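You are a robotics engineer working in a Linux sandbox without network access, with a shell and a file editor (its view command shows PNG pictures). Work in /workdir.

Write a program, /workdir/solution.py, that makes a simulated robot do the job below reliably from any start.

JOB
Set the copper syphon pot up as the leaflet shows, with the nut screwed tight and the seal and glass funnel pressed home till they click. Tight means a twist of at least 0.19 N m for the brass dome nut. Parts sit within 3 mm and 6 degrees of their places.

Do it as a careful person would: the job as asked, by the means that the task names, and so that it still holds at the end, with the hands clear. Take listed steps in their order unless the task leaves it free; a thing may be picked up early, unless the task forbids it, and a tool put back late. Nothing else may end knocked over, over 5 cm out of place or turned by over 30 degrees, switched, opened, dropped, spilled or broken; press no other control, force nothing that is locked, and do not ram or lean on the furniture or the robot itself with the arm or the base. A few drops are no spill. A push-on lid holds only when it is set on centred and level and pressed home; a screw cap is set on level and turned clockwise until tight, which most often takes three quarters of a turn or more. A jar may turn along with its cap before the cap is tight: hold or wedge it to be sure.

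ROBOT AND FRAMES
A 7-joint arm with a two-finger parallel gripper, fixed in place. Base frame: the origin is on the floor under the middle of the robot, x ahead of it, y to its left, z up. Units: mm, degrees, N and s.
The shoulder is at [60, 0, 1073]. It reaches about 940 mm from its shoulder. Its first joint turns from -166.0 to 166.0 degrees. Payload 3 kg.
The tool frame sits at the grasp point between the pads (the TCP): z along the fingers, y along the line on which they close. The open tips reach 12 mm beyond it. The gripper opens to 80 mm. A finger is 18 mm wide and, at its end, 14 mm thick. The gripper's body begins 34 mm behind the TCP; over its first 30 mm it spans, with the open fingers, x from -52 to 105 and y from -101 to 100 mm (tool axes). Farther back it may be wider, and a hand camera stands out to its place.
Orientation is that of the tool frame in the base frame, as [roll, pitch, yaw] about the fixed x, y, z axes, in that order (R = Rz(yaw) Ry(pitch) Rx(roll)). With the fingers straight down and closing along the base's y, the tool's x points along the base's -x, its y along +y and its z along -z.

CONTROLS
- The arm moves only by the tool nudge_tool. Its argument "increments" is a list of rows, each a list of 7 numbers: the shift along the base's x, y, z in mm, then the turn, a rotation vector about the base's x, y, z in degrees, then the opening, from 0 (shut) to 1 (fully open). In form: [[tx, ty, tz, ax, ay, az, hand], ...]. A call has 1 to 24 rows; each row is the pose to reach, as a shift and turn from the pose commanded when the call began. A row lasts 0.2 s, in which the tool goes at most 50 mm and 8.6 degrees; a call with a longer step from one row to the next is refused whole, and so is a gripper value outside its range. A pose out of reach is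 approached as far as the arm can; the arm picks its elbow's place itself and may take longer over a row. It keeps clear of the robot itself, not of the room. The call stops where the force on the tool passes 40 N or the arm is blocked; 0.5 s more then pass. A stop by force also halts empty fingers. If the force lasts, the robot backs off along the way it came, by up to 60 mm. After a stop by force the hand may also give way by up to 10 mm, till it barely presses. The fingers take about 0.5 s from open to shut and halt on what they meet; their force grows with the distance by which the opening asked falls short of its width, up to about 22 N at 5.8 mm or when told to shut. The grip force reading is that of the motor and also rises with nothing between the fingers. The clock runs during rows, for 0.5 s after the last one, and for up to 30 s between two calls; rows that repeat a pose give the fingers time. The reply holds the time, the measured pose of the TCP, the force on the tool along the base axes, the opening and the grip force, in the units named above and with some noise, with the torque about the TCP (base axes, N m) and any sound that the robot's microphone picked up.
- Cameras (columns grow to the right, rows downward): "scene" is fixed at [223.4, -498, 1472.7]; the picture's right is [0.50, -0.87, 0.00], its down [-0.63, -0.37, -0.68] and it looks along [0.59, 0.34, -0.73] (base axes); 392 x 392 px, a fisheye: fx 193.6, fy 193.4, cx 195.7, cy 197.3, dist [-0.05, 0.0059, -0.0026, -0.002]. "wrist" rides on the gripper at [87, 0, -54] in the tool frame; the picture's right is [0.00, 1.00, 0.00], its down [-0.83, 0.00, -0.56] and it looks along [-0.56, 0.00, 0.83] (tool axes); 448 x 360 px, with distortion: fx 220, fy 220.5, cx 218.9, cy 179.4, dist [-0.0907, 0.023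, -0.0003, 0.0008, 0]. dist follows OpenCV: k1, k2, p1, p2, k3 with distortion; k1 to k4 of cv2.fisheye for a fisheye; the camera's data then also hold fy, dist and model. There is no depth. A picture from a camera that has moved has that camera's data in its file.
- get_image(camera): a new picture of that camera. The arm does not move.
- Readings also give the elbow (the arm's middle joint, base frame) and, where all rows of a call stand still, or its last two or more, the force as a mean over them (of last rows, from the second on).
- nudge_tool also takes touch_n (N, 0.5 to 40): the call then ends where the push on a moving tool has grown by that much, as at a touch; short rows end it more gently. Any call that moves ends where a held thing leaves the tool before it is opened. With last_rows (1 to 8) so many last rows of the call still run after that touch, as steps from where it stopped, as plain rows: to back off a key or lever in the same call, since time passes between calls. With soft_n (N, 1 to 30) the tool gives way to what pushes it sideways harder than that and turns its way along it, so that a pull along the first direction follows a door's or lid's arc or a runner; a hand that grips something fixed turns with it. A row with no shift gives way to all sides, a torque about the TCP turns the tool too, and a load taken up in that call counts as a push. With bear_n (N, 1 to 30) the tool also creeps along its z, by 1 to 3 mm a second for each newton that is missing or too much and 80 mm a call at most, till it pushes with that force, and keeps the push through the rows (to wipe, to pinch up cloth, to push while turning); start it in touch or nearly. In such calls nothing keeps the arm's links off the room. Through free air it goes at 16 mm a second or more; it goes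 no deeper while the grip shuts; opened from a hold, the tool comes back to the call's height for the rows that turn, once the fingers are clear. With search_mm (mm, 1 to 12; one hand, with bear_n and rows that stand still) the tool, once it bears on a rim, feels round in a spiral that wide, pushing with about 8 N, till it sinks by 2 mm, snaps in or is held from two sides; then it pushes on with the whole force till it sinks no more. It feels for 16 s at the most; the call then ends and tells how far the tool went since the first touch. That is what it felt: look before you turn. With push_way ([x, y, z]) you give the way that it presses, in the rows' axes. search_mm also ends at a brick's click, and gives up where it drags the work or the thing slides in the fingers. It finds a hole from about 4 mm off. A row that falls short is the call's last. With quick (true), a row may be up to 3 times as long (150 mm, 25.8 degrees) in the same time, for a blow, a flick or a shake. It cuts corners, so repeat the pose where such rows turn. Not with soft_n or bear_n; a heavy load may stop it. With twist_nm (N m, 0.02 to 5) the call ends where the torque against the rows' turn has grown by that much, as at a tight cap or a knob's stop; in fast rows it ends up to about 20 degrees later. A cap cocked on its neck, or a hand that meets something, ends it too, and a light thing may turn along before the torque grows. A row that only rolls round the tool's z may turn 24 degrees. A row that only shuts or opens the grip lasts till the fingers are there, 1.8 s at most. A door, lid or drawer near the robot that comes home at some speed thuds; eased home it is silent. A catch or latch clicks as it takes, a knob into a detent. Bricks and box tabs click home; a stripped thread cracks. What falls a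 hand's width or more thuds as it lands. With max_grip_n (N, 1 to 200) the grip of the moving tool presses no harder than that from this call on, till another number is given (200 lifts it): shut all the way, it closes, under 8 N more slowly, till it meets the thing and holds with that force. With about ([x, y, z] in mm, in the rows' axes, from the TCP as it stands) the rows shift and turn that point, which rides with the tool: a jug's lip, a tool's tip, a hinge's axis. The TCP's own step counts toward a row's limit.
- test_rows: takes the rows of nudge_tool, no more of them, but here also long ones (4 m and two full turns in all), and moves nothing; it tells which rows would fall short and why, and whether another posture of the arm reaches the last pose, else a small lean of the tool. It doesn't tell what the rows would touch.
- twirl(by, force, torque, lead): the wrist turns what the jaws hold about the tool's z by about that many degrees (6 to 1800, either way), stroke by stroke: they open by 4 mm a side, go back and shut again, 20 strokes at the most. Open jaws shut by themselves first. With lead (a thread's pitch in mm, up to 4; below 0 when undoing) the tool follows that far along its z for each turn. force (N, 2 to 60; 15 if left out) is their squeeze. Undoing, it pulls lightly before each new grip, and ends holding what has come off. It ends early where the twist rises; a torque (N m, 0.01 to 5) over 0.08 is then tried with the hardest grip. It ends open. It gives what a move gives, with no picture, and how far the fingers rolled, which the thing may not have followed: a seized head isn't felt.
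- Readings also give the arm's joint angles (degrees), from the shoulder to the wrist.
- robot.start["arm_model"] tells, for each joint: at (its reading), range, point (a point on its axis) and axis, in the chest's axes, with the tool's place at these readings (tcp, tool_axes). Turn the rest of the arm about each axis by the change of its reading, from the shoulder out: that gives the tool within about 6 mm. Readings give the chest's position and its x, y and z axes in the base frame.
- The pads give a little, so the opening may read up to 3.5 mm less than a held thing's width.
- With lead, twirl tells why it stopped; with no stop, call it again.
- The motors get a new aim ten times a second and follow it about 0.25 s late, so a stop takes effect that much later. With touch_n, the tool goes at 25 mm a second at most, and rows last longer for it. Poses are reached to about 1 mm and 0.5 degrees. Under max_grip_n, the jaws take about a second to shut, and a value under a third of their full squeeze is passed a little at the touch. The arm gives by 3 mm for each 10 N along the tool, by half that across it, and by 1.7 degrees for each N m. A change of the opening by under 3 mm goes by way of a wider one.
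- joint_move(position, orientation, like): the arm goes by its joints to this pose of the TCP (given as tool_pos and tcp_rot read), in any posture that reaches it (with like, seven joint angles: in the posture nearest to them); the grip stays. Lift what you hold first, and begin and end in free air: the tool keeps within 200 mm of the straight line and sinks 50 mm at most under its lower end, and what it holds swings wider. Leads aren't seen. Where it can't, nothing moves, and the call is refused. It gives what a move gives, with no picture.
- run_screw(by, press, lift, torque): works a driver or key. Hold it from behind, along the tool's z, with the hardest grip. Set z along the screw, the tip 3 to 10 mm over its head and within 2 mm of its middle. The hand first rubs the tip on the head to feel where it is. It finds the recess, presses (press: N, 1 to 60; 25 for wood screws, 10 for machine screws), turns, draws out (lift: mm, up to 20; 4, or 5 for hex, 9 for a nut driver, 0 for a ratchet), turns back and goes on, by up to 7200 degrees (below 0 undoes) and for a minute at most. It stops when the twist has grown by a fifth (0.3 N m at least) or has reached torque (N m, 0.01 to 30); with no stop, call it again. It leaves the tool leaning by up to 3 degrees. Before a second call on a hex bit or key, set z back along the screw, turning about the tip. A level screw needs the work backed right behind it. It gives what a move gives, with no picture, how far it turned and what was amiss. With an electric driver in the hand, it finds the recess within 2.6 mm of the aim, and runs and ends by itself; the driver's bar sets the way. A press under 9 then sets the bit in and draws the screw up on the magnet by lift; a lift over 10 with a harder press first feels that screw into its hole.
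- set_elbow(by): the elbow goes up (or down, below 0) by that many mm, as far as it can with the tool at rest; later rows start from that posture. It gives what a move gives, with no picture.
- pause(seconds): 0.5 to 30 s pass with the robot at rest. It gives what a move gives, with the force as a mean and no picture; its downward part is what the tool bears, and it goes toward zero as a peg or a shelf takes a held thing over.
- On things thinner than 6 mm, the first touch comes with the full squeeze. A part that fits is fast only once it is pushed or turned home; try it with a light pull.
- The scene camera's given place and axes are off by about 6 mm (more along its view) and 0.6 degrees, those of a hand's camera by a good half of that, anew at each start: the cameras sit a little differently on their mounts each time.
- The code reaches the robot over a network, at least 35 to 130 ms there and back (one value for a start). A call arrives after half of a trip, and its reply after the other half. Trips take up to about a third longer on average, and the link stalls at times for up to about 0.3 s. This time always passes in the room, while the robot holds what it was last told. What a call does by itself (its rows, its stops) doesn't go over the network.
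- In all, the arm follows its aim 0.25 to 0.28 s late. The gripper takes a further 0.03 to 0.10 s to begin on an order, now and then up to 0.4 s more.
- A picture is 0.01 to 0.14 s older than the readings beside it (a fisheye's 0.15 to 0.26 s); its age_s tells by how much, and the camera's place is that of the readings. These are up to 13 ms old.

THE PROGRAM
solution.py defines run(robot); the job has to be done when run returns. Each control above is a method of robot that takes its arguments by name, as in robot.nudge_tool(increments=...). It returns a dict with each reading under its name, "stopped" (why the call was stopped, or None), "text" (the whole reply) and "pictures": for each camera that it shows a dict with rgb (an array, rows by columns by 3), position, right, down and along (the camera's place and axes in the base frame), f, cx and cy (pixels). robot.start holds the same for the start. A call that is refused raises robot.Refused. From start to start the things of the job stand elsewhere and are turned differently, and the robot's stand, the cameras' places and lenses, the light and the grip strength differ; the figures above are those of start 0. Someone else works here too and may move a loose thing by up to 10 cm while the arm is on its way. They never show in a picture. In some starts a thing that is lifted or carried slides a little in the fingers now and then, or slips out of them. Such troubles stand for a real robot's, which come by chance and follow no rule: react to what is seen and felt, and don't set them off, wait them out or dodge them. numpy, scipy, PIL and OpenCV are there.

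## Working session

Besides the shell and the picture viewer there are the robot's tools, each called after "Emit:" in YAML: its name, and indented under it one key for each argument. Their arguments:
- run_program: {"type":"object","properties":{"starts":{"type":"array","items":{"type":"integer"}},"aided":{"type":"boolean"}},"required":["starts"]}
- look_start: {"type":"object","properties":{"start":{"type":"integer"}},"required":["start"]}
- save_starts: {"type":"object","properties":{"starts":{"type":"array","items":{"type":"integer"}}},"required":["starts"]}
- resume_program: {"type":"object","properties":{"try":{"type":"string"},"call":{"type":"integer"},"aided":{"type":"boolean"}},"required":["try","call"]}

Start 0 reads:
time_s: 0.0
tool_pos: [208.8, 500.3, 1043.2]
tcp_rot: [180.0, 0.0, -180.0]
wrist_force: [0.6, -0.4, 0.8]
moment: [0.01, 0.01, 0.01]
width: 80.1
grip_force: 0.1
joint angles: [73.3, -2.6, 0.1, 126.0, 0.0, 56.6, 73.4]
elbow: [80.5, 65.3, 1387.7]
chest position: [-0.1, -0.0, 1072.8]
chest axes: [[1.0, 0.0, 0.0], [0.0, 1.0, 0.0], [0.0, 0.0, 1.0]]
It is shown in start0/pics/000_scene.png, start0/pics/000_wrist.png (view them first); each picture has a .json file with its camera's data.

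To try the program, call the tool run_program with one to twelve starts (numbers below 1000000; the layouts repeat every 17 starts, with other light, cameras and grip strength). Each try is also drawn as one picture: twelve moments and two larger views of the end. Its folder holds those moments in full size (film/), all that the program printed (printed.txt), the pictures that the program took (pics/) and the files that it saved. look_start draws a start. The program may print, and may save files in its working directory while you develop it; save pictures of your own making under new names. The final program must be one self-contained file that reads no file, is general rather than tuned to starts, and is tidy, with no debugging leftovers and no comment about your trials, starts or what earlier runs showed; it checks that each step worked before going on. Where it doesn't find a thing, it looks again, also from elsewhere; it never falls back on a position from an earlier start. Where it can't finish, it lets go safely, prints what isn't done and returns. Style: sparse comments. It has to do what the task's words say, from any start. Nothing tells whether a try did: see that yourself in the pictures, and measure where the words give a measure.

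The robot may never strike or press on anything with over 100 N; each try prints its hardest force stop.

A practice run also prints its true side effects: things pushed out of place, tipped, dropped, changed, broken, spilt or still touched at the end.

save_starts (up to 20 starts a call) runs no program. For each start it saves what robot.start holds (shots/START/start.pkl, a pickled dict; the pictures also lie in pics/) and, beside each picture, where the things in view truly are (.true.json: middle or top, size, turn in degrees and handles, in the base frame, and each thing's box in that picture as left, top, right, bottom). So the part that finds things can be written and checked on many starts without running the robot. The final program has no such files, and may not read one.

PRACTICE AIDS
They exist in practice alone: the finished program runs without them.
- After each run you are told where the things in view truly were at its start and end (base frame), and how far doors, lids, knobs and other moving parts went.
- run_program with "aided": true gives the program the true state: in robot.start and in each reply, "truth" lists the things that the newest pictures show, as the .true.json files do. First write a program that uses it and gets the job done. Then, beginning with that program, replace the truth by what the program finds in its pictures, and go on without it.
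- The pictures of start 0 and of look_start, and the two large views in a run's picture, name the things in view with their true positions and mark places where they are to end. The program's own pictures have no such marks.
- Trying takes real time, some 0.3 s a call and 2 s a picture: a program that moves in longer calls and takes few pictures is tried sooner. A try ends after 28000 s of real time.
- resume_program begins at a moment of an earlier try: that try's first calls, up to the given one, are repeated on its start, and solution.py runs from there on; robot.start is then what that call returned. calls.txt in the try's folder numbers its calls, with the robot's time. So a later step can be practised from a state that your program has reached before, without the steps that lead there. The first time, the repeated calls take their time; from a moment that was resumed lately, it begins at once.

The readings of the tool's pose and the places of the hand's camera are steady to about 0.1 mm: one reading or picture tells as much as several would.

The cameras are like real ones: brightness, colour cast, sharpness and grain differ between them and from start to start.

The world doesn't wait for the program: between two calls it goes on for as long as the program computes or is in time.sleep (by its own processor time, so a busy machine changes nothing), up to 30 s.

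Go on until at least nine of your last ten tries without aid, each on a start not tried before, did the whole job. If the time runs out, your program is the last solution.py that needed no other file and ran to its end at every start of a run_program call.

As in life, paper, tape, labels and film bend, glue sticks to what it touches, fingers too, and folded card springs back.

```bash
cd /workdir && ls -laR . | head -50 && cat start0/pics/*.json
```

```text
.:
total 16
drwxr-xr-x  4 agent agent 4096 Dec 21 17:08 .
drwxr-xr-x 22 root  root  4096 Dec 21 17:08 ..
drwxr-xr-x  2 agent agent 4096 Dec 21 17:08 pics
drwxr-xr-x  3 agent agent 4096 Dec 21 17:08 start0

./pics:
total 8
drwxr-xr-x 2 agent agent 4096 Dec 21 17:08 .
drwxr-xr-x 4 agent agent 4096 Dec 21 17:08 ..

./start0:
total 12
drwxr-xr-x 3 agent agent 4096 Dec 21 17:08 .
drwxr-xr-x 4 agent agent 4096 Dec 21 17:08 ..
drwxr-xr-x 2 agent agent 4096 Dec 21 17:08 pics

./start0/pics:
total 460
drwxr-xr-x 2 agent agent   4096 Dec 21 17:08 .
drwxr-xr-x 3 agent agent   4096 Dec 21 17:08 ..
-rw-r--r-- 1 agent agent    269 Jan  1  1970 000_scene.json
-rw-r--r-- 1 agent agent 214671 Jan  1  1970 000_scene.png
-rw-r--r-- 1 agent agent    269 Jan  1  1970 000_wrist.json
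-rw-r--r-- 1 agent agent 237292 Jan  1  1970 000_wrist.png
{"position": [223.4, -498.0, 1472.7], "right": [0.5015, -0.8651, 0.0], "down": [-0.6344, -0.3677, -0.68], "along": [0.5883, 0.341, -0.7332], "f": 193.6, "cx": 195.7, "cy": 197.3, "fy": 193.4, "dist": [-0.05, 0.0059, -0.0026, -0.002], "model": "fisheye", "age_s": 0.215}{"position": [121.9, 500.9, 1097.4], "right": [0.0008, 1.0, 0.0], "down": [0.8261, -0.0006, 0.5635], "along": [0.5635, -0.0004, -0.8261], "f": 220.0, "cx": 218.9, "cy": 179.4, "fy": 220.5, "dist": [-0.0907, 0.023, -0.0003, 0.0008, 0], "model": "radial", "age_s": 0.015}
```

View /workdir/start0/pics/000_scene.png

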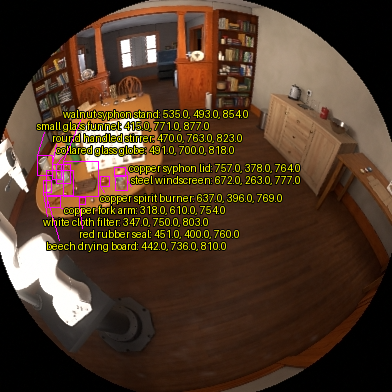

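View /workdir/start0/pics/000_wrist.png

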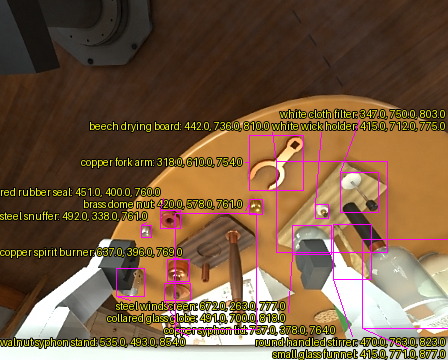

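Emit:
save_starts:
  starts: [0,1,2,3,4,5,6,7,8,9,10,11,12,13,14,15,16]

```text
shots/0: start.pkl, pics/000_scene.true.json, pics/000_wrist.true.json
shots/1: start.pkl, pics/000_scene.true.json, pics/000_wrist.true.json
shots/2: start.pkl, pics/000_scene.true.json, pics/000_wrist.true.json
shots/3: start.pkl, pics/000_scene.true.json, pics/000_wrist.true.json
shots/4: start.pkl, pics/000_scene.true.json, pics/000_wrist.true.json
shots/5: start.pkl, pics/000_scene.true.json, pics/000_wrist.true.json
shots/6: start.pkl, pics/000_scene.true.json, pics/000_wrist.true.json
shots/7: start.pkl, pics/000_scene.true.json, pics/000_wrist.true.json
shots/8: start.pkl, pics/000_scene.true.json, pics/000_wrist.true.json
shots/9: start.pkl, pics/000_scene.true.json, pics/000_wrist.true.json
shots/10: start.pkl, pics/000_scene.true.json, pics/000_wrist.true.json
shots/11: start.pkl, pics/000_scene.true.json, pics/000_wrist.true.json
shots/12: start.pkl, pics/000_scene.true.json, pics/000_wrist.true.json
shots/13: start.pkl, pics/000_scene.true.json, pics/000_wrist.true.json
shots/14: start.pkl, pics/000_scene.true.json, pics/000_wrist.true.json
shots/15: start.pkl, pics/000_scene.true.json, pics/000_wrist.true.json
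shots/16: start.pkl, pics/000_scene.true.json, pics/000_wrist.true.json
```

Emit:
look_start:
  start: 1

```text
time_s: 0.0
tool_pos: [27.5, 463.0, 1104.6]
tcp_rot: [180.0, 0.0, 180.0]
wrist_force: [0.4, -0.1, -0.3]
moment: [0.0, 0.02, 0.0]
width: 80.0
grip_force: 0.0
joint angles: [54.5, -19.8, 36.1, 130.6, 12.6, 66.2, 83.8]
elbow: [-2.6, -6.4, 1392.3]
chest position: [-0.0, 0.0, 1073.1]
chest axes: [[1.0, 0.0, 0.0], [0.0, 1.0, 0.0], [0.0, 0.0, 1.0]]
pictures: runs/002_start1/pics/000_scene.png, runs/002_start1/pics/000_wrist.png
```

```bash
cd /workdir && ls -R shots/0 runs; cat shots/0/pics/000_wrist.true.json; echo; cat shots/0/pics/000_scene.true.json; python3 -c "
import pickle
d=pickle.load(open('shots/0/start.pkl','rb'))
for k,v in d.items():
    if k=='pictures':
        for c,p in v.items(): print(c,{a:(b.shape if hasattr(b,'shape') and a=='rgb' else b) for a,b in p.items()})
    else: print(k,v)
"; nproc; free -g; python3 -V; pip list 2>/dev/null
```

```text
runs:
002_start1

runs/002_start1:
pics

runs/002_start1/pics:
000_scene.json
000_scene.png
000_wrist.json
000_wrist.png

shots/0:
pics
start.pkl

shots/0/pics:
000_scene.json
000_scene.png
000_scene.true.json
000_wrist.json
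000_wrist.png
000_wrist.true.json
{"time_s": 0.0, "things": [{"name": "copper spirit burner", "centre": [637.0, 396.0, 769.0], "size": [56.0, 56.0, 38.0], "yaw": -35.0, "tilt": 0, "foot_top_z": [750.0, 788.0], "box": [167, 259, 189, 281]}, {"name": "white wick holder", "centre": [415.0, 712.0, 775.0], "size": [22.0, 22.0, 39.0], "yaw": -25.0, "tilt": 0, "foot_top_z": [756.0, 795.0], "box": [315, 204, 328, 218]}, {"name": "steel snuffer", "centre": [492.0, 338.0, 761.0], "size": [20.0, 20.0, 23.0], "yaw": -68.0, "tilt": 0, "foot_top_z": [750.0, 773.0], "box": [141, 225, 151, 237]}, {"name": "steel windscreen", "centre": [672.0, 263.0, 777.0], "size": [57.0, 57.0, 54.0], "yaw": -36.0, "tilt": 0, "foot_top_z": [750.0, 804.0], "box": [116, 268, 144, 296]}, {"name": "copper fork arm", "centre": [318.0, 610.0, 754.0], "size": [114.0, 66.0, 9.0], "yaw": -32.0, "tilt": 0, "foot_top_z": [750.0, 759.0], "box": [249, 135, 303, 190]}, {"name": "collared glass globe", "centre": [491.0, 700.0, 818.0], "size": [80.0, 80.0, 112.0], "yaw": -25.0, "tilt": 0, "foot_top_z": [762.0, 874.0], "box": [292, 225, 331, 254]}, {"name": "white cloth filter", "centre": [347.0, 750.0, 803.0], "size": [38.0, 38.0, 95.0], "yaw": -25.0, "tilt": 0, "foot_top_z": [755.0, 850.0], "box": [340, 172, 378, 212]}, {"name": "copper syphon lid", "centre": [757.0, 378.0, 764.0], "size": [75.0, 75.0, 28.0], "yaw": -56.0, "tilt": 0, "foot_top_z": [750.0, 778.0], "box": [164, 283, 190, 300]}, {"name": "round handled stirrer", "centre": [470.0, 763.0, 823.0], "size": [22.0, 10.0, 140.0], "yaw": -25.0, "tilt": 0, "foot_top_z": [753.0, 893.0], "box": [333, 224, 371, 279]}, {"name": "brass dome nut", "centre": [420.0, 578.0, 761.0], "size": [26.0, 26.0, 22.0], "yaw": -54.0, "tilt": 0, "foot_top_z": [750.0, 772.0], "box":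 [249, 199, 262, 214]}, {"name": "red rubber seal", "centre": [451.0, 400.0, 760.0], "size": [42.0, 42.0, 20.0], "yaw": -37.0, "tilt": 0, "foot_top_z": [750.0, 770.0], "box": [160, 210, 180, 228]}, {"name": "small glass funnel", "centre": [415.0, 771.0, 877.0], "size": [72.0, 72.0, 210.0], "yaw": -25.0, "tilt": 0, "foot_top_z": [772.0, 982.0], "box": [362, 239, 452, 328]}, {"name": "walnut syphon stand", "centre": [535.0, 493.0, 854.0], "size": [176.0, 116.0, 209.0], "yaw": -45.0, "tilt": 0, "foot_top_z": [750.0, 959.0], "box": [175, 213, 256, 329]}, {"name": "beech drying board", "centre": [442.0, 736.0, 810.0], "size": [230.0, 112.0, 120.0], "yaw": -25.0, "tilt": 0, "foot_top_z": [750.0, 870.0], "box": [276, 161, 387, 252]}]}
{"time_s": 0.0, "things": [{"name": "copper spirit burner", "centre": [637.0, 396.0, 769.0], "size": [56.0, 56.0, 38.0], "yaw": -35.0, "tilt": 0, "foot_top_z": [750.0, 788.0], "box": [100, 176, 109, 186]}, {"name": "white wick holder", "centre": [415.0, 712.0, 775.0], "size": [22.0, 22.0, 39.0], "yaw": -25.0, "tilt": 0, "foot_top_z": [756.0, 795.0]}, {"name": "steel snuffer", "centre": [492.0, 338.0, 761.0], "size": [20.0, 20.0, 23.0], "yaw": -68.0, "tilt": 0, "foot_top_z": [750.0, 773.0]}, {"name": "steel windscreen", "centre": [672.0, 263.0, 777.0], "size": [57.0, 57.0, 54.0], "yaw": -36.0, "tilt": 0, "foot_top_z": [750.0, 804.0], "box": [115, 175, 127, 190]}, {"name": "copper fork arm", "centre": [318.0, 610.0, 754.0], "size": [114.0, 66.0, 9.0], "yaw": -32.0, "tilt": 0, "foot_top_z": [750.0, 759.0], "box": [47, 196, 60, 207]}, {"name": "collared glass globe", "centre": [491.0, 700.0, 818.0], "size": [80.0, 80.0, 112.0], "yaw": -25.0, "tilt": 0, "foot_top_z": [762.0, 874.0], "box": [56, 164, 70, 183]}, {"name": "white cloth filter", "centre": [347.0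, 750.0, 803.0], "size": [38.0, 38.0, 95.0], "yaw": -25.0, "tilt": 0, "foot_top_z": [755.0, 850.0], "box": [43, 180, 51, 192]}, {"name": "copper syphon lid", "centre": [757.0, 378.0, 764.0], "size": [75.0, 75.0, 28.0], "yaw": -56.0, "tilt": 0, "foot_top_z": [750.0, 778.0], "box": [114, 167, 125, 176]}, {"name": "round handled stirrer", "centre": [470.0, 763.0, 823.0], "size": [22.0, 10.0, 140.0], "yaw": -25.0, "tilt": 0, "foot_top_z": [753.0, 893.0], "box": [52, 164, 61, 179]}, {"name": "brass dome nut", "centre": [420.0, 578.0, 761.0], "size": [26.0, 26.0, 22.0], "yaw": -54.0, "tilt": 0, "foot_top_z": [750.0, 772.0]}, {"name": "red rubber seal", "centre": [451.0, 400.0, 760.0], "size": [42.0, 42.0, 20.0], "yaw": -37.0, "tilt": 0, "foot_top_z": [750.0, 770.0], "box": [79, 197, 85, 204]}, {"name": "small glass funnel", "centre": [415.0, 771.0, 877.0], "size": [72.0, 72.0, 210.0], "yaw": -25.0, "tilt": 0, "foot_top_z": [772.0, 982.0], "box": [37, 155, 52, 175]}, {"name": "walnut syphon stand", "centre": [535.0, 493.0, 854.0], "size": [176.0, 116.0, 209.0], "yaw": -45.0, "tilt": 0, "foot_top_z": [750.0, 959.0], "box": [63, 161, 98, 196]}, {"name": "beech drying board", "centre": [442.0, 736.0, 810.0], "size": [230.0, 112.0, 120.0], "yaw": -25.0, "tilt": 0, "foot_top_z": [750.0, 870.0], "box": [46, 170, 73, 195]}]}stopped None
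text time_s: 0.0
tool_pos: [208.8, 500.3, 1043.2]
tcp_rot: [180.0, 0.0, -180.0]
wrist_force: [0.6, -0.4, 0.8]
moment: [0.01, 0.01, 0.01]
width: 80.1
grip_force: 0.1
joint angles: [73.3, -2.6, 0.1, 126.0, 0.0, 56.6, 73.4]
elbow: [80.5, 65.3, 1387.7]
chest position: [-0.1, -0.0, 1072.8]
chest axes: [[1.0, 0.0, 0.0], [0.0, 1.0, 0.0], [0.0, 0.0, 1.0]]
time_s 0.0
tool_pos [208.8, 500.3, 1043.2]
tcp_rot [180.0, 0.0, -180.0]
wrist_force [0.6, -0.4, 0.8]
moment [0.01, 0.01, 0.01]
width 80.1
grip_force 0.1
joint angles [73.3, -2.6, 0.1, 126.0, 0.0, 56.6, 73.4]
elbow [80.5, 65.3, 1387.7]
chest position [-0.1, -0.0, 1072.8]
chest axes [[1.0, 0.0, 0.0], [0.0, 1.0, 0.0], [0.0, 0.0, 1.0]]
scene {'position': array([ 223.4, -498. , 1472.7]), 'right': array([ 0.5015, -0.8651,  0.    ]), 'down': array([-0.6344, -0.3677, -0.68  ]), 'along': array([ 0.5883,  0.341 , -0.7332]), 'f': 193.6, 'cx': 195.7, 'cy': 197.3, 'fy': 193.4, 'dist': array([-0.05  ,  0.0059, -0.0026, -0.002 ]), 'model': 'fisheye', 'age_s': 0.215, 'rgb': (392, 392, 3)}
wrist {'position': array([ 121.9,  500.9, 1097.4]), 'right': array([8.e-04, 1.e+00, 0.e+00]), 'down': array([ 8.261e-01, -6.000e-04,  5.635e-01]), 'along': array([ 5.635e-01, -4.000e-04, -8.261e-01]), 'f': 220.0, 'cx': 218.9, 'cy': 179.4, 'fy': 220.5, 'dist': array([-0.0907,  0.023 , -0.0003,  0.0008,  0.    ]), 'model': 'radial', 'age_s': 0.015, 'rgb': (360, 448, 3)}
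arm_model {'at': [73.32, -2.63, 0.12, 126.0, 0.0, 56.63, 73.44], 'range': [[-164.0, 164.0], [-99.0, 99.0], [-164.0, 164.0], [6.0, 174.0], [-164.0, 164.0], [-33.0, 179.0], [-209.0, 119.0]], 'point': [[60.0, 0.0, 0.0], [60.0, 0.0, 0.0], [55.8, -13.9, 315.7], [79.3, 65.1, 319.5], [183.7, 416.0, 177.2], [183.7, 416.0, 177.2], [208.8, 500.3, 70.2]], 'axis': [[0.0, 0.0, 1.0], [-0.9579, 0.287, 0.0], [-0.0132, -0.044, 0.9989], [-0.9585, 0.285, -0.0001], [0.2381, 0.8005, -0.55], [-0.9585, 0.2851, -0.0001], [0.0001, 0.0001, -1.0]], 'slides': [False, False, False, False, False, False, False], 'tcp': [208.8, 500.3, -29.8], 'tool_axes': [[-1.0, 0.0, -0.0001], [0.0, 1.0, 0.0001], [0.0001, 0.0001, -1.0]]}
2
               total        used        free      shared  buff/cache   available
Mem:               3           0           3           0           0           3
Swap:              0           0           0
Python 3.13.15
```

View /workdir/runs/002_start1/pics/000_wrist.png

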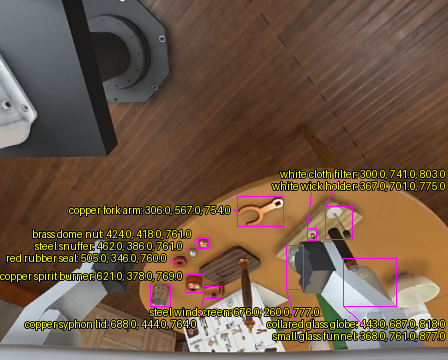

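```bash
cd /workdir && mkdir -p tmp && cat > tmp/a.py <<'E'
import pickle, json, numpy as np, cv2
ims=[]
for s in range(17):
    d=pickle.load(open(f'shots/{s}/start.pkl','rb'))
    ims.append(d['pictures']['wrist']['rgb'])
    t={}
    for c in ('wrist','scene'):
        for x in json.load(open(f'shots/{s}/pics/000_{c}.true.json'))['things']: t[x['name']]=x
    print(s,d['tool_pos'],d['tcp_rot'],d['chest position'],d['joint angles'], d['pictures']['scene']['position'])
    print('   ',' | '.join(f"{k.split()[-1]} {[int(a) for a in v['centre']]} {int(v['yaw'])}" for k,v in sorted(t.items())))
ims.append(np.zeros_like(ims[0]))
for k in range(2):
    g=np.vstack([np.hstack(ims[k*9+i*3:k*9+i*3+3]) for i in range(3)])
    cv2.imwrite(f'tmp/w{k}.png',g[...,::-1])
E
python3 tmp/a.py; python3 -c "import cv2,scipy,numpy;print(cv2.__version__,scipy.__version__,numpy.__version__)"
```

```text
0 [208.8, 500.3, 1043.2] [180.0, 0.0, -180.0] [-0.1, -0.0, 1072.8] [73.3, -2.6, 0.1, 126.0, 0.0, 56.6, 73.4] [ 223.4 -498.  1472.7]
    board [442, 736, 810] -25 | nut [420, 578, 761] -54 | globe [491, 700, 818] -25 | arm [318, 610, 754] -32 | burner [637, 396, 769] -35 | lid [757, 378, 764] -56 | seal [451, 400, 760] -37 | stirrer [470, 763, 823] -25 | funnel [415, 771, 877] -25 | snuffer [492, 338, 761] -68 | windscreen [672, 263, 777] -36 | stand [535, 493, 854] -45 | filter [347, 750, 803] -25 | holder [415, 712, 775] -25
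1 [27.5, 463.0, 1104.6] [180.0, 0.0, 180.0] [-0.0, 0.0, 1073.1] [54.5, -19.8, 36.1, 130.6, 12.6, 66.2, 83.8] [  54.4  501.9 1473.7]
    nut [424, 418, 761] -27 | globe [443, 687, 818] -27 | arm [306, 567, 754] -56 | burner [621, 378, 769] -47 | lid [688, 444, 764] -44 | seal [505, 346, 760] -7 | stirrer [423, 750, 823] -27 | funnel [368, 761, 877] -27 | snuffer [462, 386, 761] -58 | windscreen [676, 260, 777] -27 | filter [300, 741, 803] -27 | holder [367, 701, 775] -27
2 [371.8, 385.4, 1093.8] [-180.0, 0.0, -180.0] [0.1, -0.0, 1072.8] [50.6, -9.8, 0.4, 126.4, 0.1, 63.5, 51.0] [ 402.6  649.3 1311.8]
    nut [407, 473, 761] -68 | globe [436, 676, 818] -28 | arm [334, 552, 754] -34 | burner [621, 385, 769] -47 | lid [692, 439, 764] -54 | seal [567, 338, 760] -50 | stirrer [418, 740, 823] -28 | funnel [363, 751, 877] -28 | snuffer [508, 354, 761] -40 | windscreen [648, 289, 777] -8 | stand [535, 493, 854] -45 | filter [294, 733, 803] -28 | holder [360, 691, 775] -28
3 [418.6, -7.9, 1106.6] [180.0, 0.0, 180.0] [0.1, -0.0, 1072.9] [-0.3, -35.6, -0.8, 147.1, -0.5, 68.5, -0.8] [  47.7 -646.8 1472.7]
    nut [453, 429, 761] -74 | globe [435, 694, 818] -32 | arm [362, 567, 754] -34 | burner [643, 399, 769] -59 | lid [765, 347, 764] -41 | seal [516, 313, 760] -29 | stirrer [422, 759, 823] -32 | funnel [368, 774, 877] -32 | snuffer [453, 361, 761] -23 | windscreen [628, 264, 777] -45
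4 [415.2, 109.8, 1059.8] [180.0, 0.0, 180.0] [0.1, -0.1, 1072.9] [16.5, -30.7, 0.6, 150.6, 0.3, 60.1, 16.9] [ 404.3 -497.8 1313.6]
    nut [454, 404, 761] -42 | globe [475, 696, 818] -15 | arm [338, 560, 754] -49 | burner [623, 389, 769] -45 | lid [766, 356, 764] -55 | seal [516, 356, 760] -29 | funnel [387, 753, 877] -15 | snuffer [423, 458, 761] -57 | windscreen [632, 269, 777] -53 | filter [324, 720, 803] -15
5 [482.6, 224.7, 1033.7] [180.0, 0.0, -180.0] [-0.0, -0.0, 1073.0] [27.9, -9.2, 0.1, 135.0, 0.0, 54.3, 27.9] [ 222.5  500.5 1471.7]
    nut [403, 438, 761] -62 | globe [450, 703, 818] -24 | arm [300, 578, 754] -67 | burner [642, 405, 769] -43 | lid [780, 361, 764] -26 | seal [472, 397, 760] -57 | stirrer [428, 765, 823] -24 | funnel [372, 772, 877] -24 | snuffer [518, 357, 761] -22 | windscreen [654, 280, 777] -60 | stand [535, 493, 854] -45 | filter [305, 749, 803] -24
6 [450.8, 85.4, 1032.9] [180.0, 0.0, -180.0] [-0.1, 0.2, 1073.0] [10.9, -23.2, 1.4, 148.7, 0.7, 54.5, 11.8] [ 224.3  651.  1313.1]
    nut [423, 421, 761] -56 | globe [409, 664, 818] -47 | arm [340, 538, 754] -24 | burner [646, 405, 769] -23 | lid [772, 365, 764] -42 | seal [578, 317, 760] -60 | stirrer [413, 730, 823] -47 | funnel [365, 759, 877] -47 | snuffer [477, 387, 761] -12 | windscreen [734, 279, 777] -54 | filter [294, 764, 803] -47 | holder [343, 703, 775] -47
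7 [26.9, 544.2, 1100.4] [180.0, 0.0, -180.0] [0.1, 0.0, 1072.9] [85.8, -1.7, 7.6, 116.1, 0.2, 65.6, 93.3] [ 221.3  650.7 1311.3]
    nut [389, 468, 761] -17 | globe [416, 685, 818] -38 | arm [332, 563, 754] -42 | burner [646, 394, 769] -43 | lid [782, 377, 764] -41 | seal [592, 340, 760] -49 | stirrer [409, 751, 823] -38 | funnel [357, 772, 877] -38 | snuffer [441, 369, 761] -9 | windscreen [658, 264, 777] -52 | filter [286, 766, 803] -38 | holder [344, 713, 775] -38
8 [340.4, 444.4, 1068.2] [-180.0, 0.0, -180.0] [-0.1, -0.1, 1073.0] [57.6, -3.5, 0.1, 123.2, 0.0, 60.4, 57.7] [ 403.1  648.9 1312.1]
    board [438, 717, 810] -36 | nut [410, 545, 761] -50 | globe [479, 672, 818] -36 | arm [351, 620, 754] -36 | burner [636, 381, 769] -43 | lid [747, 387, 764] -45 | seal [483, 375, 760] -40 | stirrer [470, 738, 823] -36 | funnel [417, 757, 877] -36 | snuffer [430, 434, 761] -40 | windscreen [690, 311, 777] -24 | stand [535, 493, 854] -45 | filter [347, 749, 803] -36 | holder [406, 698, 775] -36
9 [388.1, 403.7, 1064.1] [180.0, 0.0, -180.0] [0.0, 0.0, 1073.0] [50.1, -4.2, 0.8, 124.6, 0.1, 59.6, 50.9] [ 225.4  649.7 1314.8]
    nut [473, 423, 761] -62 | globe [484, 711, 818] -21 | arm [339, 605, 754] -58 | burner [637, 380, 769] -49 | lid [753, 369, 764] -43 | seal [583, 295, 760] -42 | stirrer [458, 772, 823] -21 | funnel [402, 777, 877] -21 | snuffer [484, 325, 761] -65 | windscreen [697, 260, 777] -61 | stand [535, 493, 854] -45 | filter [336, 751, 803] -21 | holder [407, 717, 775] -21
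10 [214.7, 384.2, 1109.5] [-180.0, 0.0, -180.0] [-0.0, -0.0, 1073.1] [67.4, -25.0, 0.6, 138.6, 0.3, 66.5, 67.8] [  49.6  649.  1471.2]
    nut [434, 415, 761] -39 | globe [422, 634, 818] -64 | arm [304, 547, 754] -64 | burner [644, 379, 769] -46 | lid [778, 340, 764] -41 | seal [547, 300, 760] -13 | stirrer [445, 697, 823] -64 | funnel [406, 738, 877] -64 | snuffer [497, 349, 761] -12 | windscreen [696, 248, 777] -19 | filter [340, 763, 803] -64 | holder [370, 691, 775] -64
11 [233.5, 335.3, 1055.3] [-180.0, 0.0, 180.0] [0.0, -0.0, 1073.0] [61.6, -29.2, 1.0, 150.2, 0.6, 59.0, 62.1] [ 404.  -497.4 1313.6]
    nut [444, 395, 761] -41 | globe [440, 674, 818] -26 | arm [343, 530, 754] -43 | burner [622, 384, 769] -39 | lid [742, 390, 764] -52 | seal [590, 307, 760] -30 | stirrer [419, 738, 823] -26 | funnel [364, 747, 877] -26 | snuffer [499, 363, 761] -68 | windscreen [677, 272, 777] -12 | stand [535, 493, 854] -45 | filter [296, 726, 803] -26 | holder [364, 687, 775] -26
12 [436.5, 312.1, 1112.5] [-180.0, 0.0, 180.0] [-0.2, 0.1, 1073.0] [38.7, -11.8, 0.9, 125.6, 0.2, 66.2, 39.5] [ 221.8  502.7 1312.1]
    nut [429, 463, 761] -64 | globe [463, 656, 818] -40 | arm [314, 582, 754] -46 | burner [638, 379, 769] -44 | lid [753, 370, 764] -41 | seal [526, 324, 760] -68 | stirrer [459, 722, 823] -40 | funnel [407, 745, 877] -40 | snuffer [398, 413, 761] -39 | windscreen [698, 267, 777] -71 | stand [535, 493, 854] -45 | filter [337, 742, 803] -40 | holder [393, 687, 775] -40
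13 [357.8, 430.4, 1052.4] [180.0, 0.0, 180.0] [0.1, -0.0, 1073.0] [55.2, -3.0, 0.1, 124.9, 0.0, 58.0, 55.3] [  47.7 -495.8 1473.7]
    board [366, 714, 810] -44 | nut [436, 430, 761] -64 | globe [401, 663, 818] -44 | arm [319, 592, 754] -37 | burner [644, 412, 769] -47 | lid [739, 377, 764] -45 | seal [528, 322, 760] -38 | stirrer [401, 730, 823] -44 | funnel [351, 756, 877] -44 | snuffer [477, 345, 761] -63 | windscreen [630, 281, 777] -72 | stand [535, 493, 854] -45 | filter [280, 757, 803] -44 | holder [333, 699, 775] -44
14 [393.2, 133.9, 1040.9] [180.0, 0.0, -179.9] [0.0, 0.1, 1073.1] [27.4, -32.1, -5.4, 154.4, -3.4, 57.6, 24.6] [ 221.9  498.4 1311.7]
    nut [430, 390, 761] -80 | globe [431, 623, 818] -46 | arm [332, 534, 754] -57 | burner [648, 410, 769] -43 | lid [768, 354, 764] -27 | seal [494, 349, 760] -47 | stirrer [434, 689, 823] -46 | funnel [385, 717, 877] -46 | snuffer [475, 426, 761] -60 | windscreen [642, 259, 777] -67 | filter [314, 720, 803] -46 | holder [364, 660, 775] -46
15 [402.8, 283.1, 1062.4] [180.0, 0.0, -179.9] [0.1, -0.0, 1073.0] [38.3, -17.1, 1.2, 138.5, 0.4, 58.5, 39.2] [ 400.   503.  1471.9]
    nut [423, 445, 761] -82 | globe [443, 700, 818] -30 | arm [323, 590, 754] -42 | burner [638, 388, 769] -46 | lid [757, 388, 764] -48 | seal [541, 315, 760] -55 | stirrer [427, 765, 823] -30 | funnel [373, 778, 877] -30 | snuffer [472, 361, 761] -77 | windscreen [687, 272, 777] -16 | stand [535, 493, 854] -45 | filter [304, 763, 803] -30
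16 [376.0, 275.6, 1018.7] [180.0, 0.0, -180.0] [-0.0, -0.1, 1073.0] [47.4, -18.5, -6.2, 146.7, -2.5, 51.7, 43.0] [ 220.2  652.  1471.5]
    nut [394, 465, 761] -73 | globe [384, 660, 818] -51 | arm [314, 561, 754] -61 | burner [630, 381, 769] -46 | lid [762, 377, 764] -39 | seal [533, 304, 760] -59 | stirrer [393, 726, 823] -51 | funnel [346, 758, 877] -51 | snuffer [441, 414, 761] -56 | windscreen [687, 279, 777] -26 | stand [535, 493, 854] -45 | filter [276, 769, 803] -51
4.12.0 1.16.1 2.3.5
```

View /workdir/tmp/w0.png

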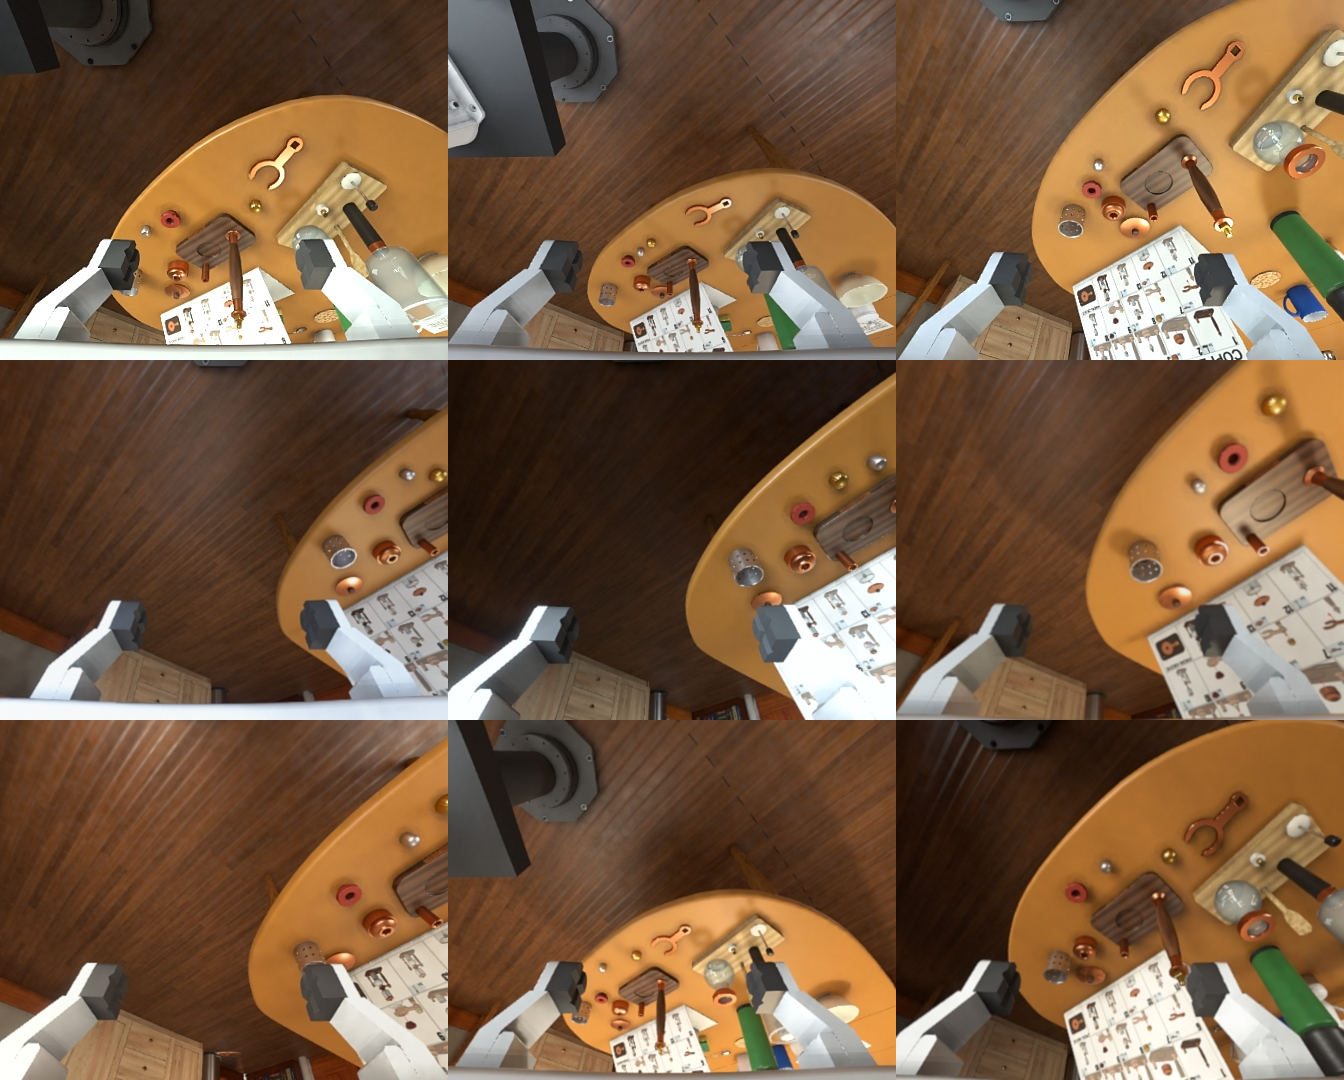

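View /workdir/tmp/w1.png

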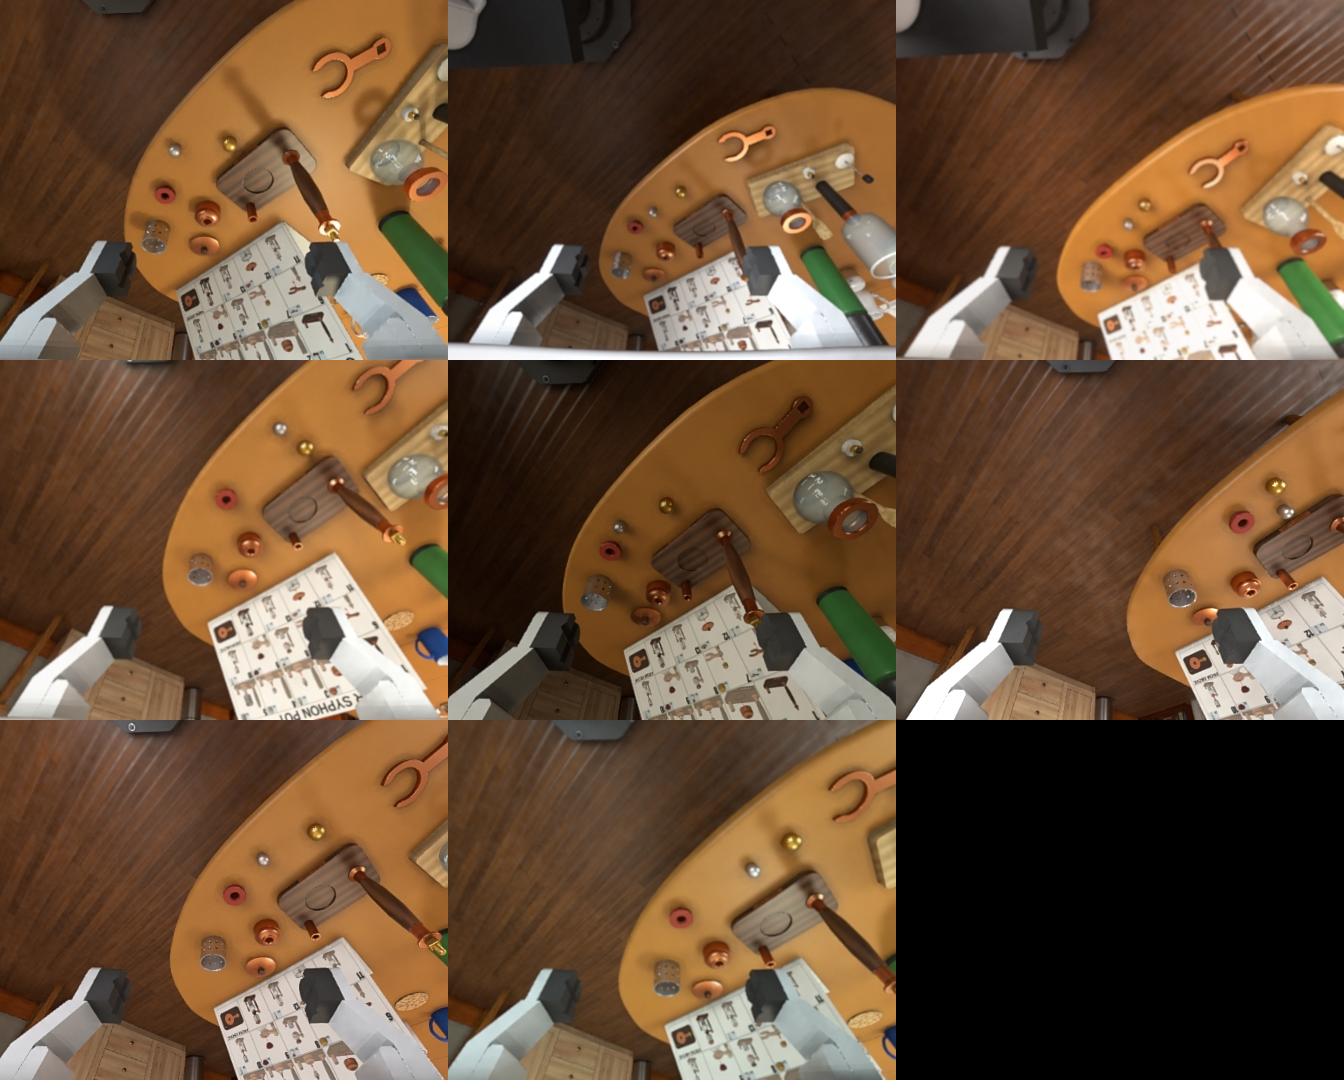

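```bash
cd /workdir && mkdir -p dev && cat > dev/base.py <<'E'
import numpy as np, cv2, pickle, json
from scipy.spatial.transform import Rotation as Rot

def rpy(r): return Rot.from_euler('xyz', r, degrees=True).as_matrix()
def Rz(a): return Rot.from_euler('z', a, degrees=True).as_matrix()
def Ry(a): return Rot.from_euler('y', a, degrees=True).as_matrix()
DOWN = np.diag([-1., 1, -1])
def down(yaw, lean=0):
    """yaw: heading in which the camera looks; lean>0 tips the fingers forward"""
    return Rz(yaw) @ Ry(-lean) @ DOWN

class Arm:
    def __init__(s, robot):
        s.r = robot; s.take(robot.start); s.open = min(1, s.last['width']/80); s.n=0; s.shots=[]
    def take(s, d):
        s.last = d; s.p = np.array(d['tool_pos'], float); s.R = rpy(d['tcp_rot']); return d
    def go(s, p, R=None, open=None, step=45, astep=8, hold=0, **kw):
        p = np.array(p, float); R = s.R if R is None else R
        if open is not None: s.open = open
        d = p - s.p; rv = Rot.from_matrix(R @ s.R.T).as_rotvec(degrees=True)
        n = max(1, int(np.ceil(max(np.linalg.norm(d)/step, np.linalg.norm(rv)/astep))))
        done = 0
        while done < n:
            m = min(24-hold, n-done)
            rows = [[*(d*k/n), *(rv*k/n), s.open] for k in range(1, m+1)]
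            done += m
            if done == n: rows += [rows[-1]]*hold
            r = s.take(s.r.nudge_tool(increments=[[float(x) for x in w] for w in rows], **kw))
            if r['stopped']: print('STOP', r['stopped']); break
        return r
    def pic(s, name=None):
        r = s.r.get_image(camera='wrist'); p = r['pictures']['wrist']
        s.shots.append(dict(name=name, pic=p, p=s.p.copy(), R=s.R.copy(), truth=r.get('truth')))
        return p
    def save(s): pickle.dump(s.shots, open('shots.pkl','wb'))
    def view(s, target, dist, yaw, lean):
        R = down(yaw, lean)
        along = R @ np.array([-0.5635, 0, 0.8261]); cam = np.array(target) - dist*along
        return cam - R @ np.array([87, 0, -54.]), R
E
cat > dev/e1.py <<'E'
def run(robot):
    a = Arm(robot)
    r=a.go([300,400,1150], down(45)); print(r['text']); print(r.keys(), r['pictures'].keys() if 'pictures' in r else None)
    a.pic()
    r=a.go([480,480,1150], down(45)); a.pic()
    print(r.get('truth'))
    r=a.go([560,560,1150], down(45,-15)); a.pic(); print(r['text'])
    r=a.go([450,450,1100], down(45,25)); a.pic()
    r=a.go([250,250,1000], down(45,35)); a.pic()
    a.save()
E
cat dev/base.py dev/e1.py > solution.py
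```

```text
(no output)
```

Emit:
run_program:
  starts: [0]
  aided: true

```text
start 0: the program ran to its end; ended at 12 s after 10 calls; force stops 0; side effects: none; picture: runs/003_start0/film.png
truly, at the start (base frame, mm): copper spirit burner middle [637.0, 396.0, 769.0], turned -35.0 degrees; white wick holder middle [415.0, 712.0, 775.0], turned -25.0 degrees; steel snuffer middle [492.0, 338.0, 761.0], turned -68.0 degrees; steel windscreen middle [672.0, 263.0, 777.0], turned -36.0 degrees; copper fork arm middle [318.0, 610.0, 754.0], turned -32.0 degrees; collared glass globe middle [491.0, 700.0, 818.0], turned -25.0 degrees; white cloth filter middle [347.0, 750.0, 803.0], turned -25.0 degrees; copper syphon lid middle [757.0, 378.0, 764.0], turned -56.0 degrees; round handled stirrer middle [470.0, 763.0, 823.0], turned -25.0 degrees; brass dome nut middle [420.0, 578.0, 761.0], turned -54.0 degrees; red rubber seal middle [451.0, 400.0, 760.0], turned -37.0 degrees; small glass funnel middle [415.0, 771.0, 877.0], turned -25.0 degrees; walnut syphon stand middle [535.0, 493.0, 854.0], turned -45.0 degrees; beech drying board middle [442.0, 736.0, 810.0], turned -25.0 degrees
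truly, at the end (base frame, mm): copper spirit burner middle [637.0, 396.0, 769.0], turned -35.0 degrees; white wick holder middle [415.0, 712.0, 775.0], turned -25.0 degrees; steel snuffer middle [492.0, 338.0, 761.0], turned -68.0 degrees; steel windscreen middle [672.0, 263.0, 777.0], turned -36.0 degrees; copper fork arm middle [318.0, 610.0, 754.0], turned -32.0 degrees; collared glass globe middle [491.0, 700.0, 818.0], turned -25.0 degrees; white cloth filter middle [347.0, 750.0, 803.0], turned -25.0 degrees; copper syphon lid middle [757.0, 378.0, 764.0], turned -56.0 degrees; round handled stirrer middle [470.0, 763.0, 823.0], turned -25.0 degrees; brass dome nut middle [420.0, 578.0, 761.0], turned -54.0 degrees; red rubber seal middle [451.0, 400.0, 760.0], turned -37.0 degrees; small glass funnel middle [415.0, 771.0, 877.0], turned -25.0 degrees; walnut syphon stand middle [535.0, 493.0, 854.0], turned -45.0 degrees
8.0], 'yaw': -35.0, 'tilt': 0, 'foot_top_z': [750.0, 788.0]}, {'name': 'white wick holder', 'centre': [415.0, 712.0, 775.0], 'size': [22.0, 22.0, 39.0], 'yaw': -25.0, 'tilt': 0, 'foot_top_z': [756.0, 795.0]}, {'name': 'steel snuffer', 'centre': [492.0, 338.0, 761.0], 'size': [20.0, 20.0, 23.0], 'yaw': -68.0, 'tilt': 0, 'foot_top_z': [750.0, 773.0]}, {'name': 'steel windscreen', 'centre': [672.0, 263.0, 777.0], 'size': [57.0, 57.0, 54.0], 'yaw': -36.0, 'tilt': 0, 'foot_top_z': [750.0, 804.0]}, {'name': 'copper fork arm', 'centre': [318.0, 610.0, 754.0], 'size': [114.0, 66.0, 9.0], 'yaw': -32.0, 'tilt': 0, 'foot_top_z': [750.0, 759.0]}, {'name': 'collared glass globe', 'centre': [491.0, 700.0, 818.0], 'size': [80.0, 80.0, 112.0], 'yaw': -25.0, 'tilt': 0, 'foot_top_z': [762.0, 874.0]}, {'name': 'white cloth filter', 'centre': [347.0, 750.0, 803.0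], 'size': [38.0, 38.0, 95.0], 'yaw': -25.0, 'tilt': 0, 'foot_top_z': [755.0, 850.0]}, {'name': 'copper syphon lid', 'centre': [757.0, 378.0, 764.0], 'size': [75.0, 75.0, 28.0], 'yaw': -56.0, 'tilt': 0, 'foot_top_z': [750.0, 778.0]}, {'name': 'round handled stirrer', 'centre': [470.0, 763.0, 823.0], 'size': [22.0, 10.0, 140.0], 'yaw': -25.0, 'tilt': 0, 'foot_top_z': [753.0, 893.0]}, {'name': 'brass dome nut', 'centre': [420.0, 578.0, 761.0], 'size': [26.0, 26.0, 22.0], 'yaw': -54.0, 'tilt': 0, 'foot_top_z': [750.0, 772.0]}, {'name': 'red rubber seal', 'centre': [451.0, 400.0, 760.0], 'size': [42.0, 42.0, 20.0], 'yaw': -37.0, 'tilt': 0, 'foot_top_z': [750.0, 770.0]}, {'name': 'small glass funnel', 'centre': [415.0, 771.0, 877.0], 'size': [72.0, 72.0, 210.0], 'yaw': -25.0, 'tilt': 0, 'foot_top_z': [772.0, 982.0]}, {'name': 'walnut syphon stand', 'centre': [535.0, 493.0, 854.0], 'size': [176.0, 116.0, 209.0], 'yaw': -45.0, 'tilt': 0, 'foot_top_z': [750.0, 959.0]}, {'name': 'flask cup', 'centre': [679.0, 834.0, 982.0], 'size': [74.0, 72.0, 66.0], 'yaw': -45.0, 'tilt': 0, 'foot_top_z': [949.0, 1015.0]}]
time_s: 6.8
tool_pos: [531.7, 529.2, 1149.2]
tcp_rot: [-179.9, -9.5, -134.8]
wrist_force: [0.6, -0.9, -0.2]
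moment: [-0.01, 0.03, 0.02]
width: 80.1
grip_force: 0.1
joint angles: [52.6, 50.8, -14.1, 28.2, 11.2, 111.2, 0.6]
elbow: [259.4, 223.3, 1212.9]
out of reach, approached as far as the arm can: row 2 (row 2: the arm is stretched; short by 4.0 mm and 0.0 degrees)
joints allow a turn about the tool's z of: [120.0, -210.0]
chest position: [-0.1, -0.0, 1072.8]
chest axes: [[1.0, 0.0, 0.0], [0.0, 1.0, 0.0], [0.0, 0.0, 1.0]]
```

```bash
cd /workdir && ls -R runs/003_start0; cat runs/003_start0/calls.txt; head -c 1500 runs/003_start0/printed.txt
cat > dev/show.py <<'E'
import sys, pickle, cv2, numpy as np
run=sys.argv[1]; sc=float(sys.argv[2]); cols=int(sys.argv[3])
S=pickle.load(open(f'{run}/shots.pkl','rb'))
idx=[int(x) for x in sys.argv[4:]] or range(len(S))
ims=[]
for i in idx:
    im=cv2.resize(S[i]['pic']['rgb'][::-1,::-1],None,fx=sc,fy=sc,interpolation=cv2.INTER_CUBIC).copy()
    cv2.putText(im,f"{i} {S[i]['name'] or ''}",(5,15),0,0.5,(0,255,255),1); ims.append(im)
while len(ims)%cols: ims.append(np.zeros_like(ims[0]))
cv2.imwrite('/workdir/tmp/s.png',np.vstack([np.hstack(ims[i:i+cols]) for i in range(0,len(ims),cols)])[...,::-1])
E
python3 dev/show.py runs/003_start0 1.5 2
```

```text
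runs/003_start0:
calls.txt
film
film.png
pics
printed.txt
shots.pkl
solution.py

runs/003_start0/film:
00_0s.png
01_0s.png
02_7s.png
03_7s.png
04_7s.png
05_7s.png
06_12s.png
07_12s.png
08_12s.png
09_12s.png
10_12s.png
11_12s.png

runs/003_start0/pics:
000_scene.json
000_scene.png
000_wrist.json
000_wrist.png
002_wrist.json
002_wrist.png
004_wrist.json
004_wrist.png
007_wrist.json
007_wrist.png
009_wrist.json
009_wrist.png
012_wrist.json
012_wrist.png
1 1.9 s nudge_tool
2 2.0 s get_image
3 4.3 s nudge_tool
4 4.4 s get_image
5 6.8 s nudge_tool
6 6.9 s get_image
7 9.0 s nudge_tool
8 9.1 s get_image
9 12.2 s nudge_tool
10 12.3 s get_image
time_s: 1.9
tool_pos: [299.3, 400.6, 1149.1]
tcp_rot: [179.9, -0.2, -134.9]
wrist_force: [0.3, 0.6, -0.3]
moment: [-0.04, -0.02, 0.03]
width: 80.1
grip_force: 0.0
joint angles: [69.2, -16.9, -9.1, 125.0, -2.6, 71.8, 16.2]
elbow: [69.6, -16.1, 1399.0]
joints allow a turn about the tool's z of: [110.0, -270.0]
chest position: [-0.1, 0.1, 1072.8]
chest axes: [[1.0, -0.0001, 0.0], [0.0001, 1.0, -0.0001], [0.0, 0.0001, 1.0]]
dict_keys(['stopped', 'text', 'time_s', 'tool_pos', 'tcp_rot', 'wrist_force', 'moment', 'width', 'grip_force', 'joint angles', 'elbow', "joints allow a turn about the tool's z of", 'chest position', 'chest axes', 'truth', 'pictures']) dict_keys([])
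[{'name': 'copper spirit burner', 'centre': [637.0, 396.0, 769.0], 'size': [56.0, 56.0, 38.0], 'yaw': -35.0, 'tilt': 0, 'foot_top_z': [750.0, 788.0]}, {'name': 'white wick holder', 'centre': [415.0, 712.0, 775.0], 'size': [22.0, 22.0, 39.0], 'yaw': -25.0, 'tilt': 0, 'foot_top_z': [756.0, 795.0]}, {'name': 'steel snuffer', 'centre': [492.0, 338.0, 761.0], 'size': [20.0, 20.0, 23.0], 'yaw': -68.0, 'tilt': 0, 'foot_top_z': [750.0, 773.0]}, {'name': 'steel windscreen', 'centre': [672.0, 263.0, 777.0], 'size': [57.0, 57.0, 54.0], 'yaw': -36.0, 'tilt': 0, 'foot_top_z': [750.0, 804.0]}, {'name': 'copper fork arm', 'centre': [318.0, 610.0, 754.0], 'size': [114.0, 66.0, 9.0], 'yaw': -32.0, 'tilt': 0, 'foot_top_z': [750.0, 759.0]}, {'name': 'collared glass globe', 'centre': [491.0, 700.0, 818.0], 'size': [80.0, 80.0, 112.0], 
```

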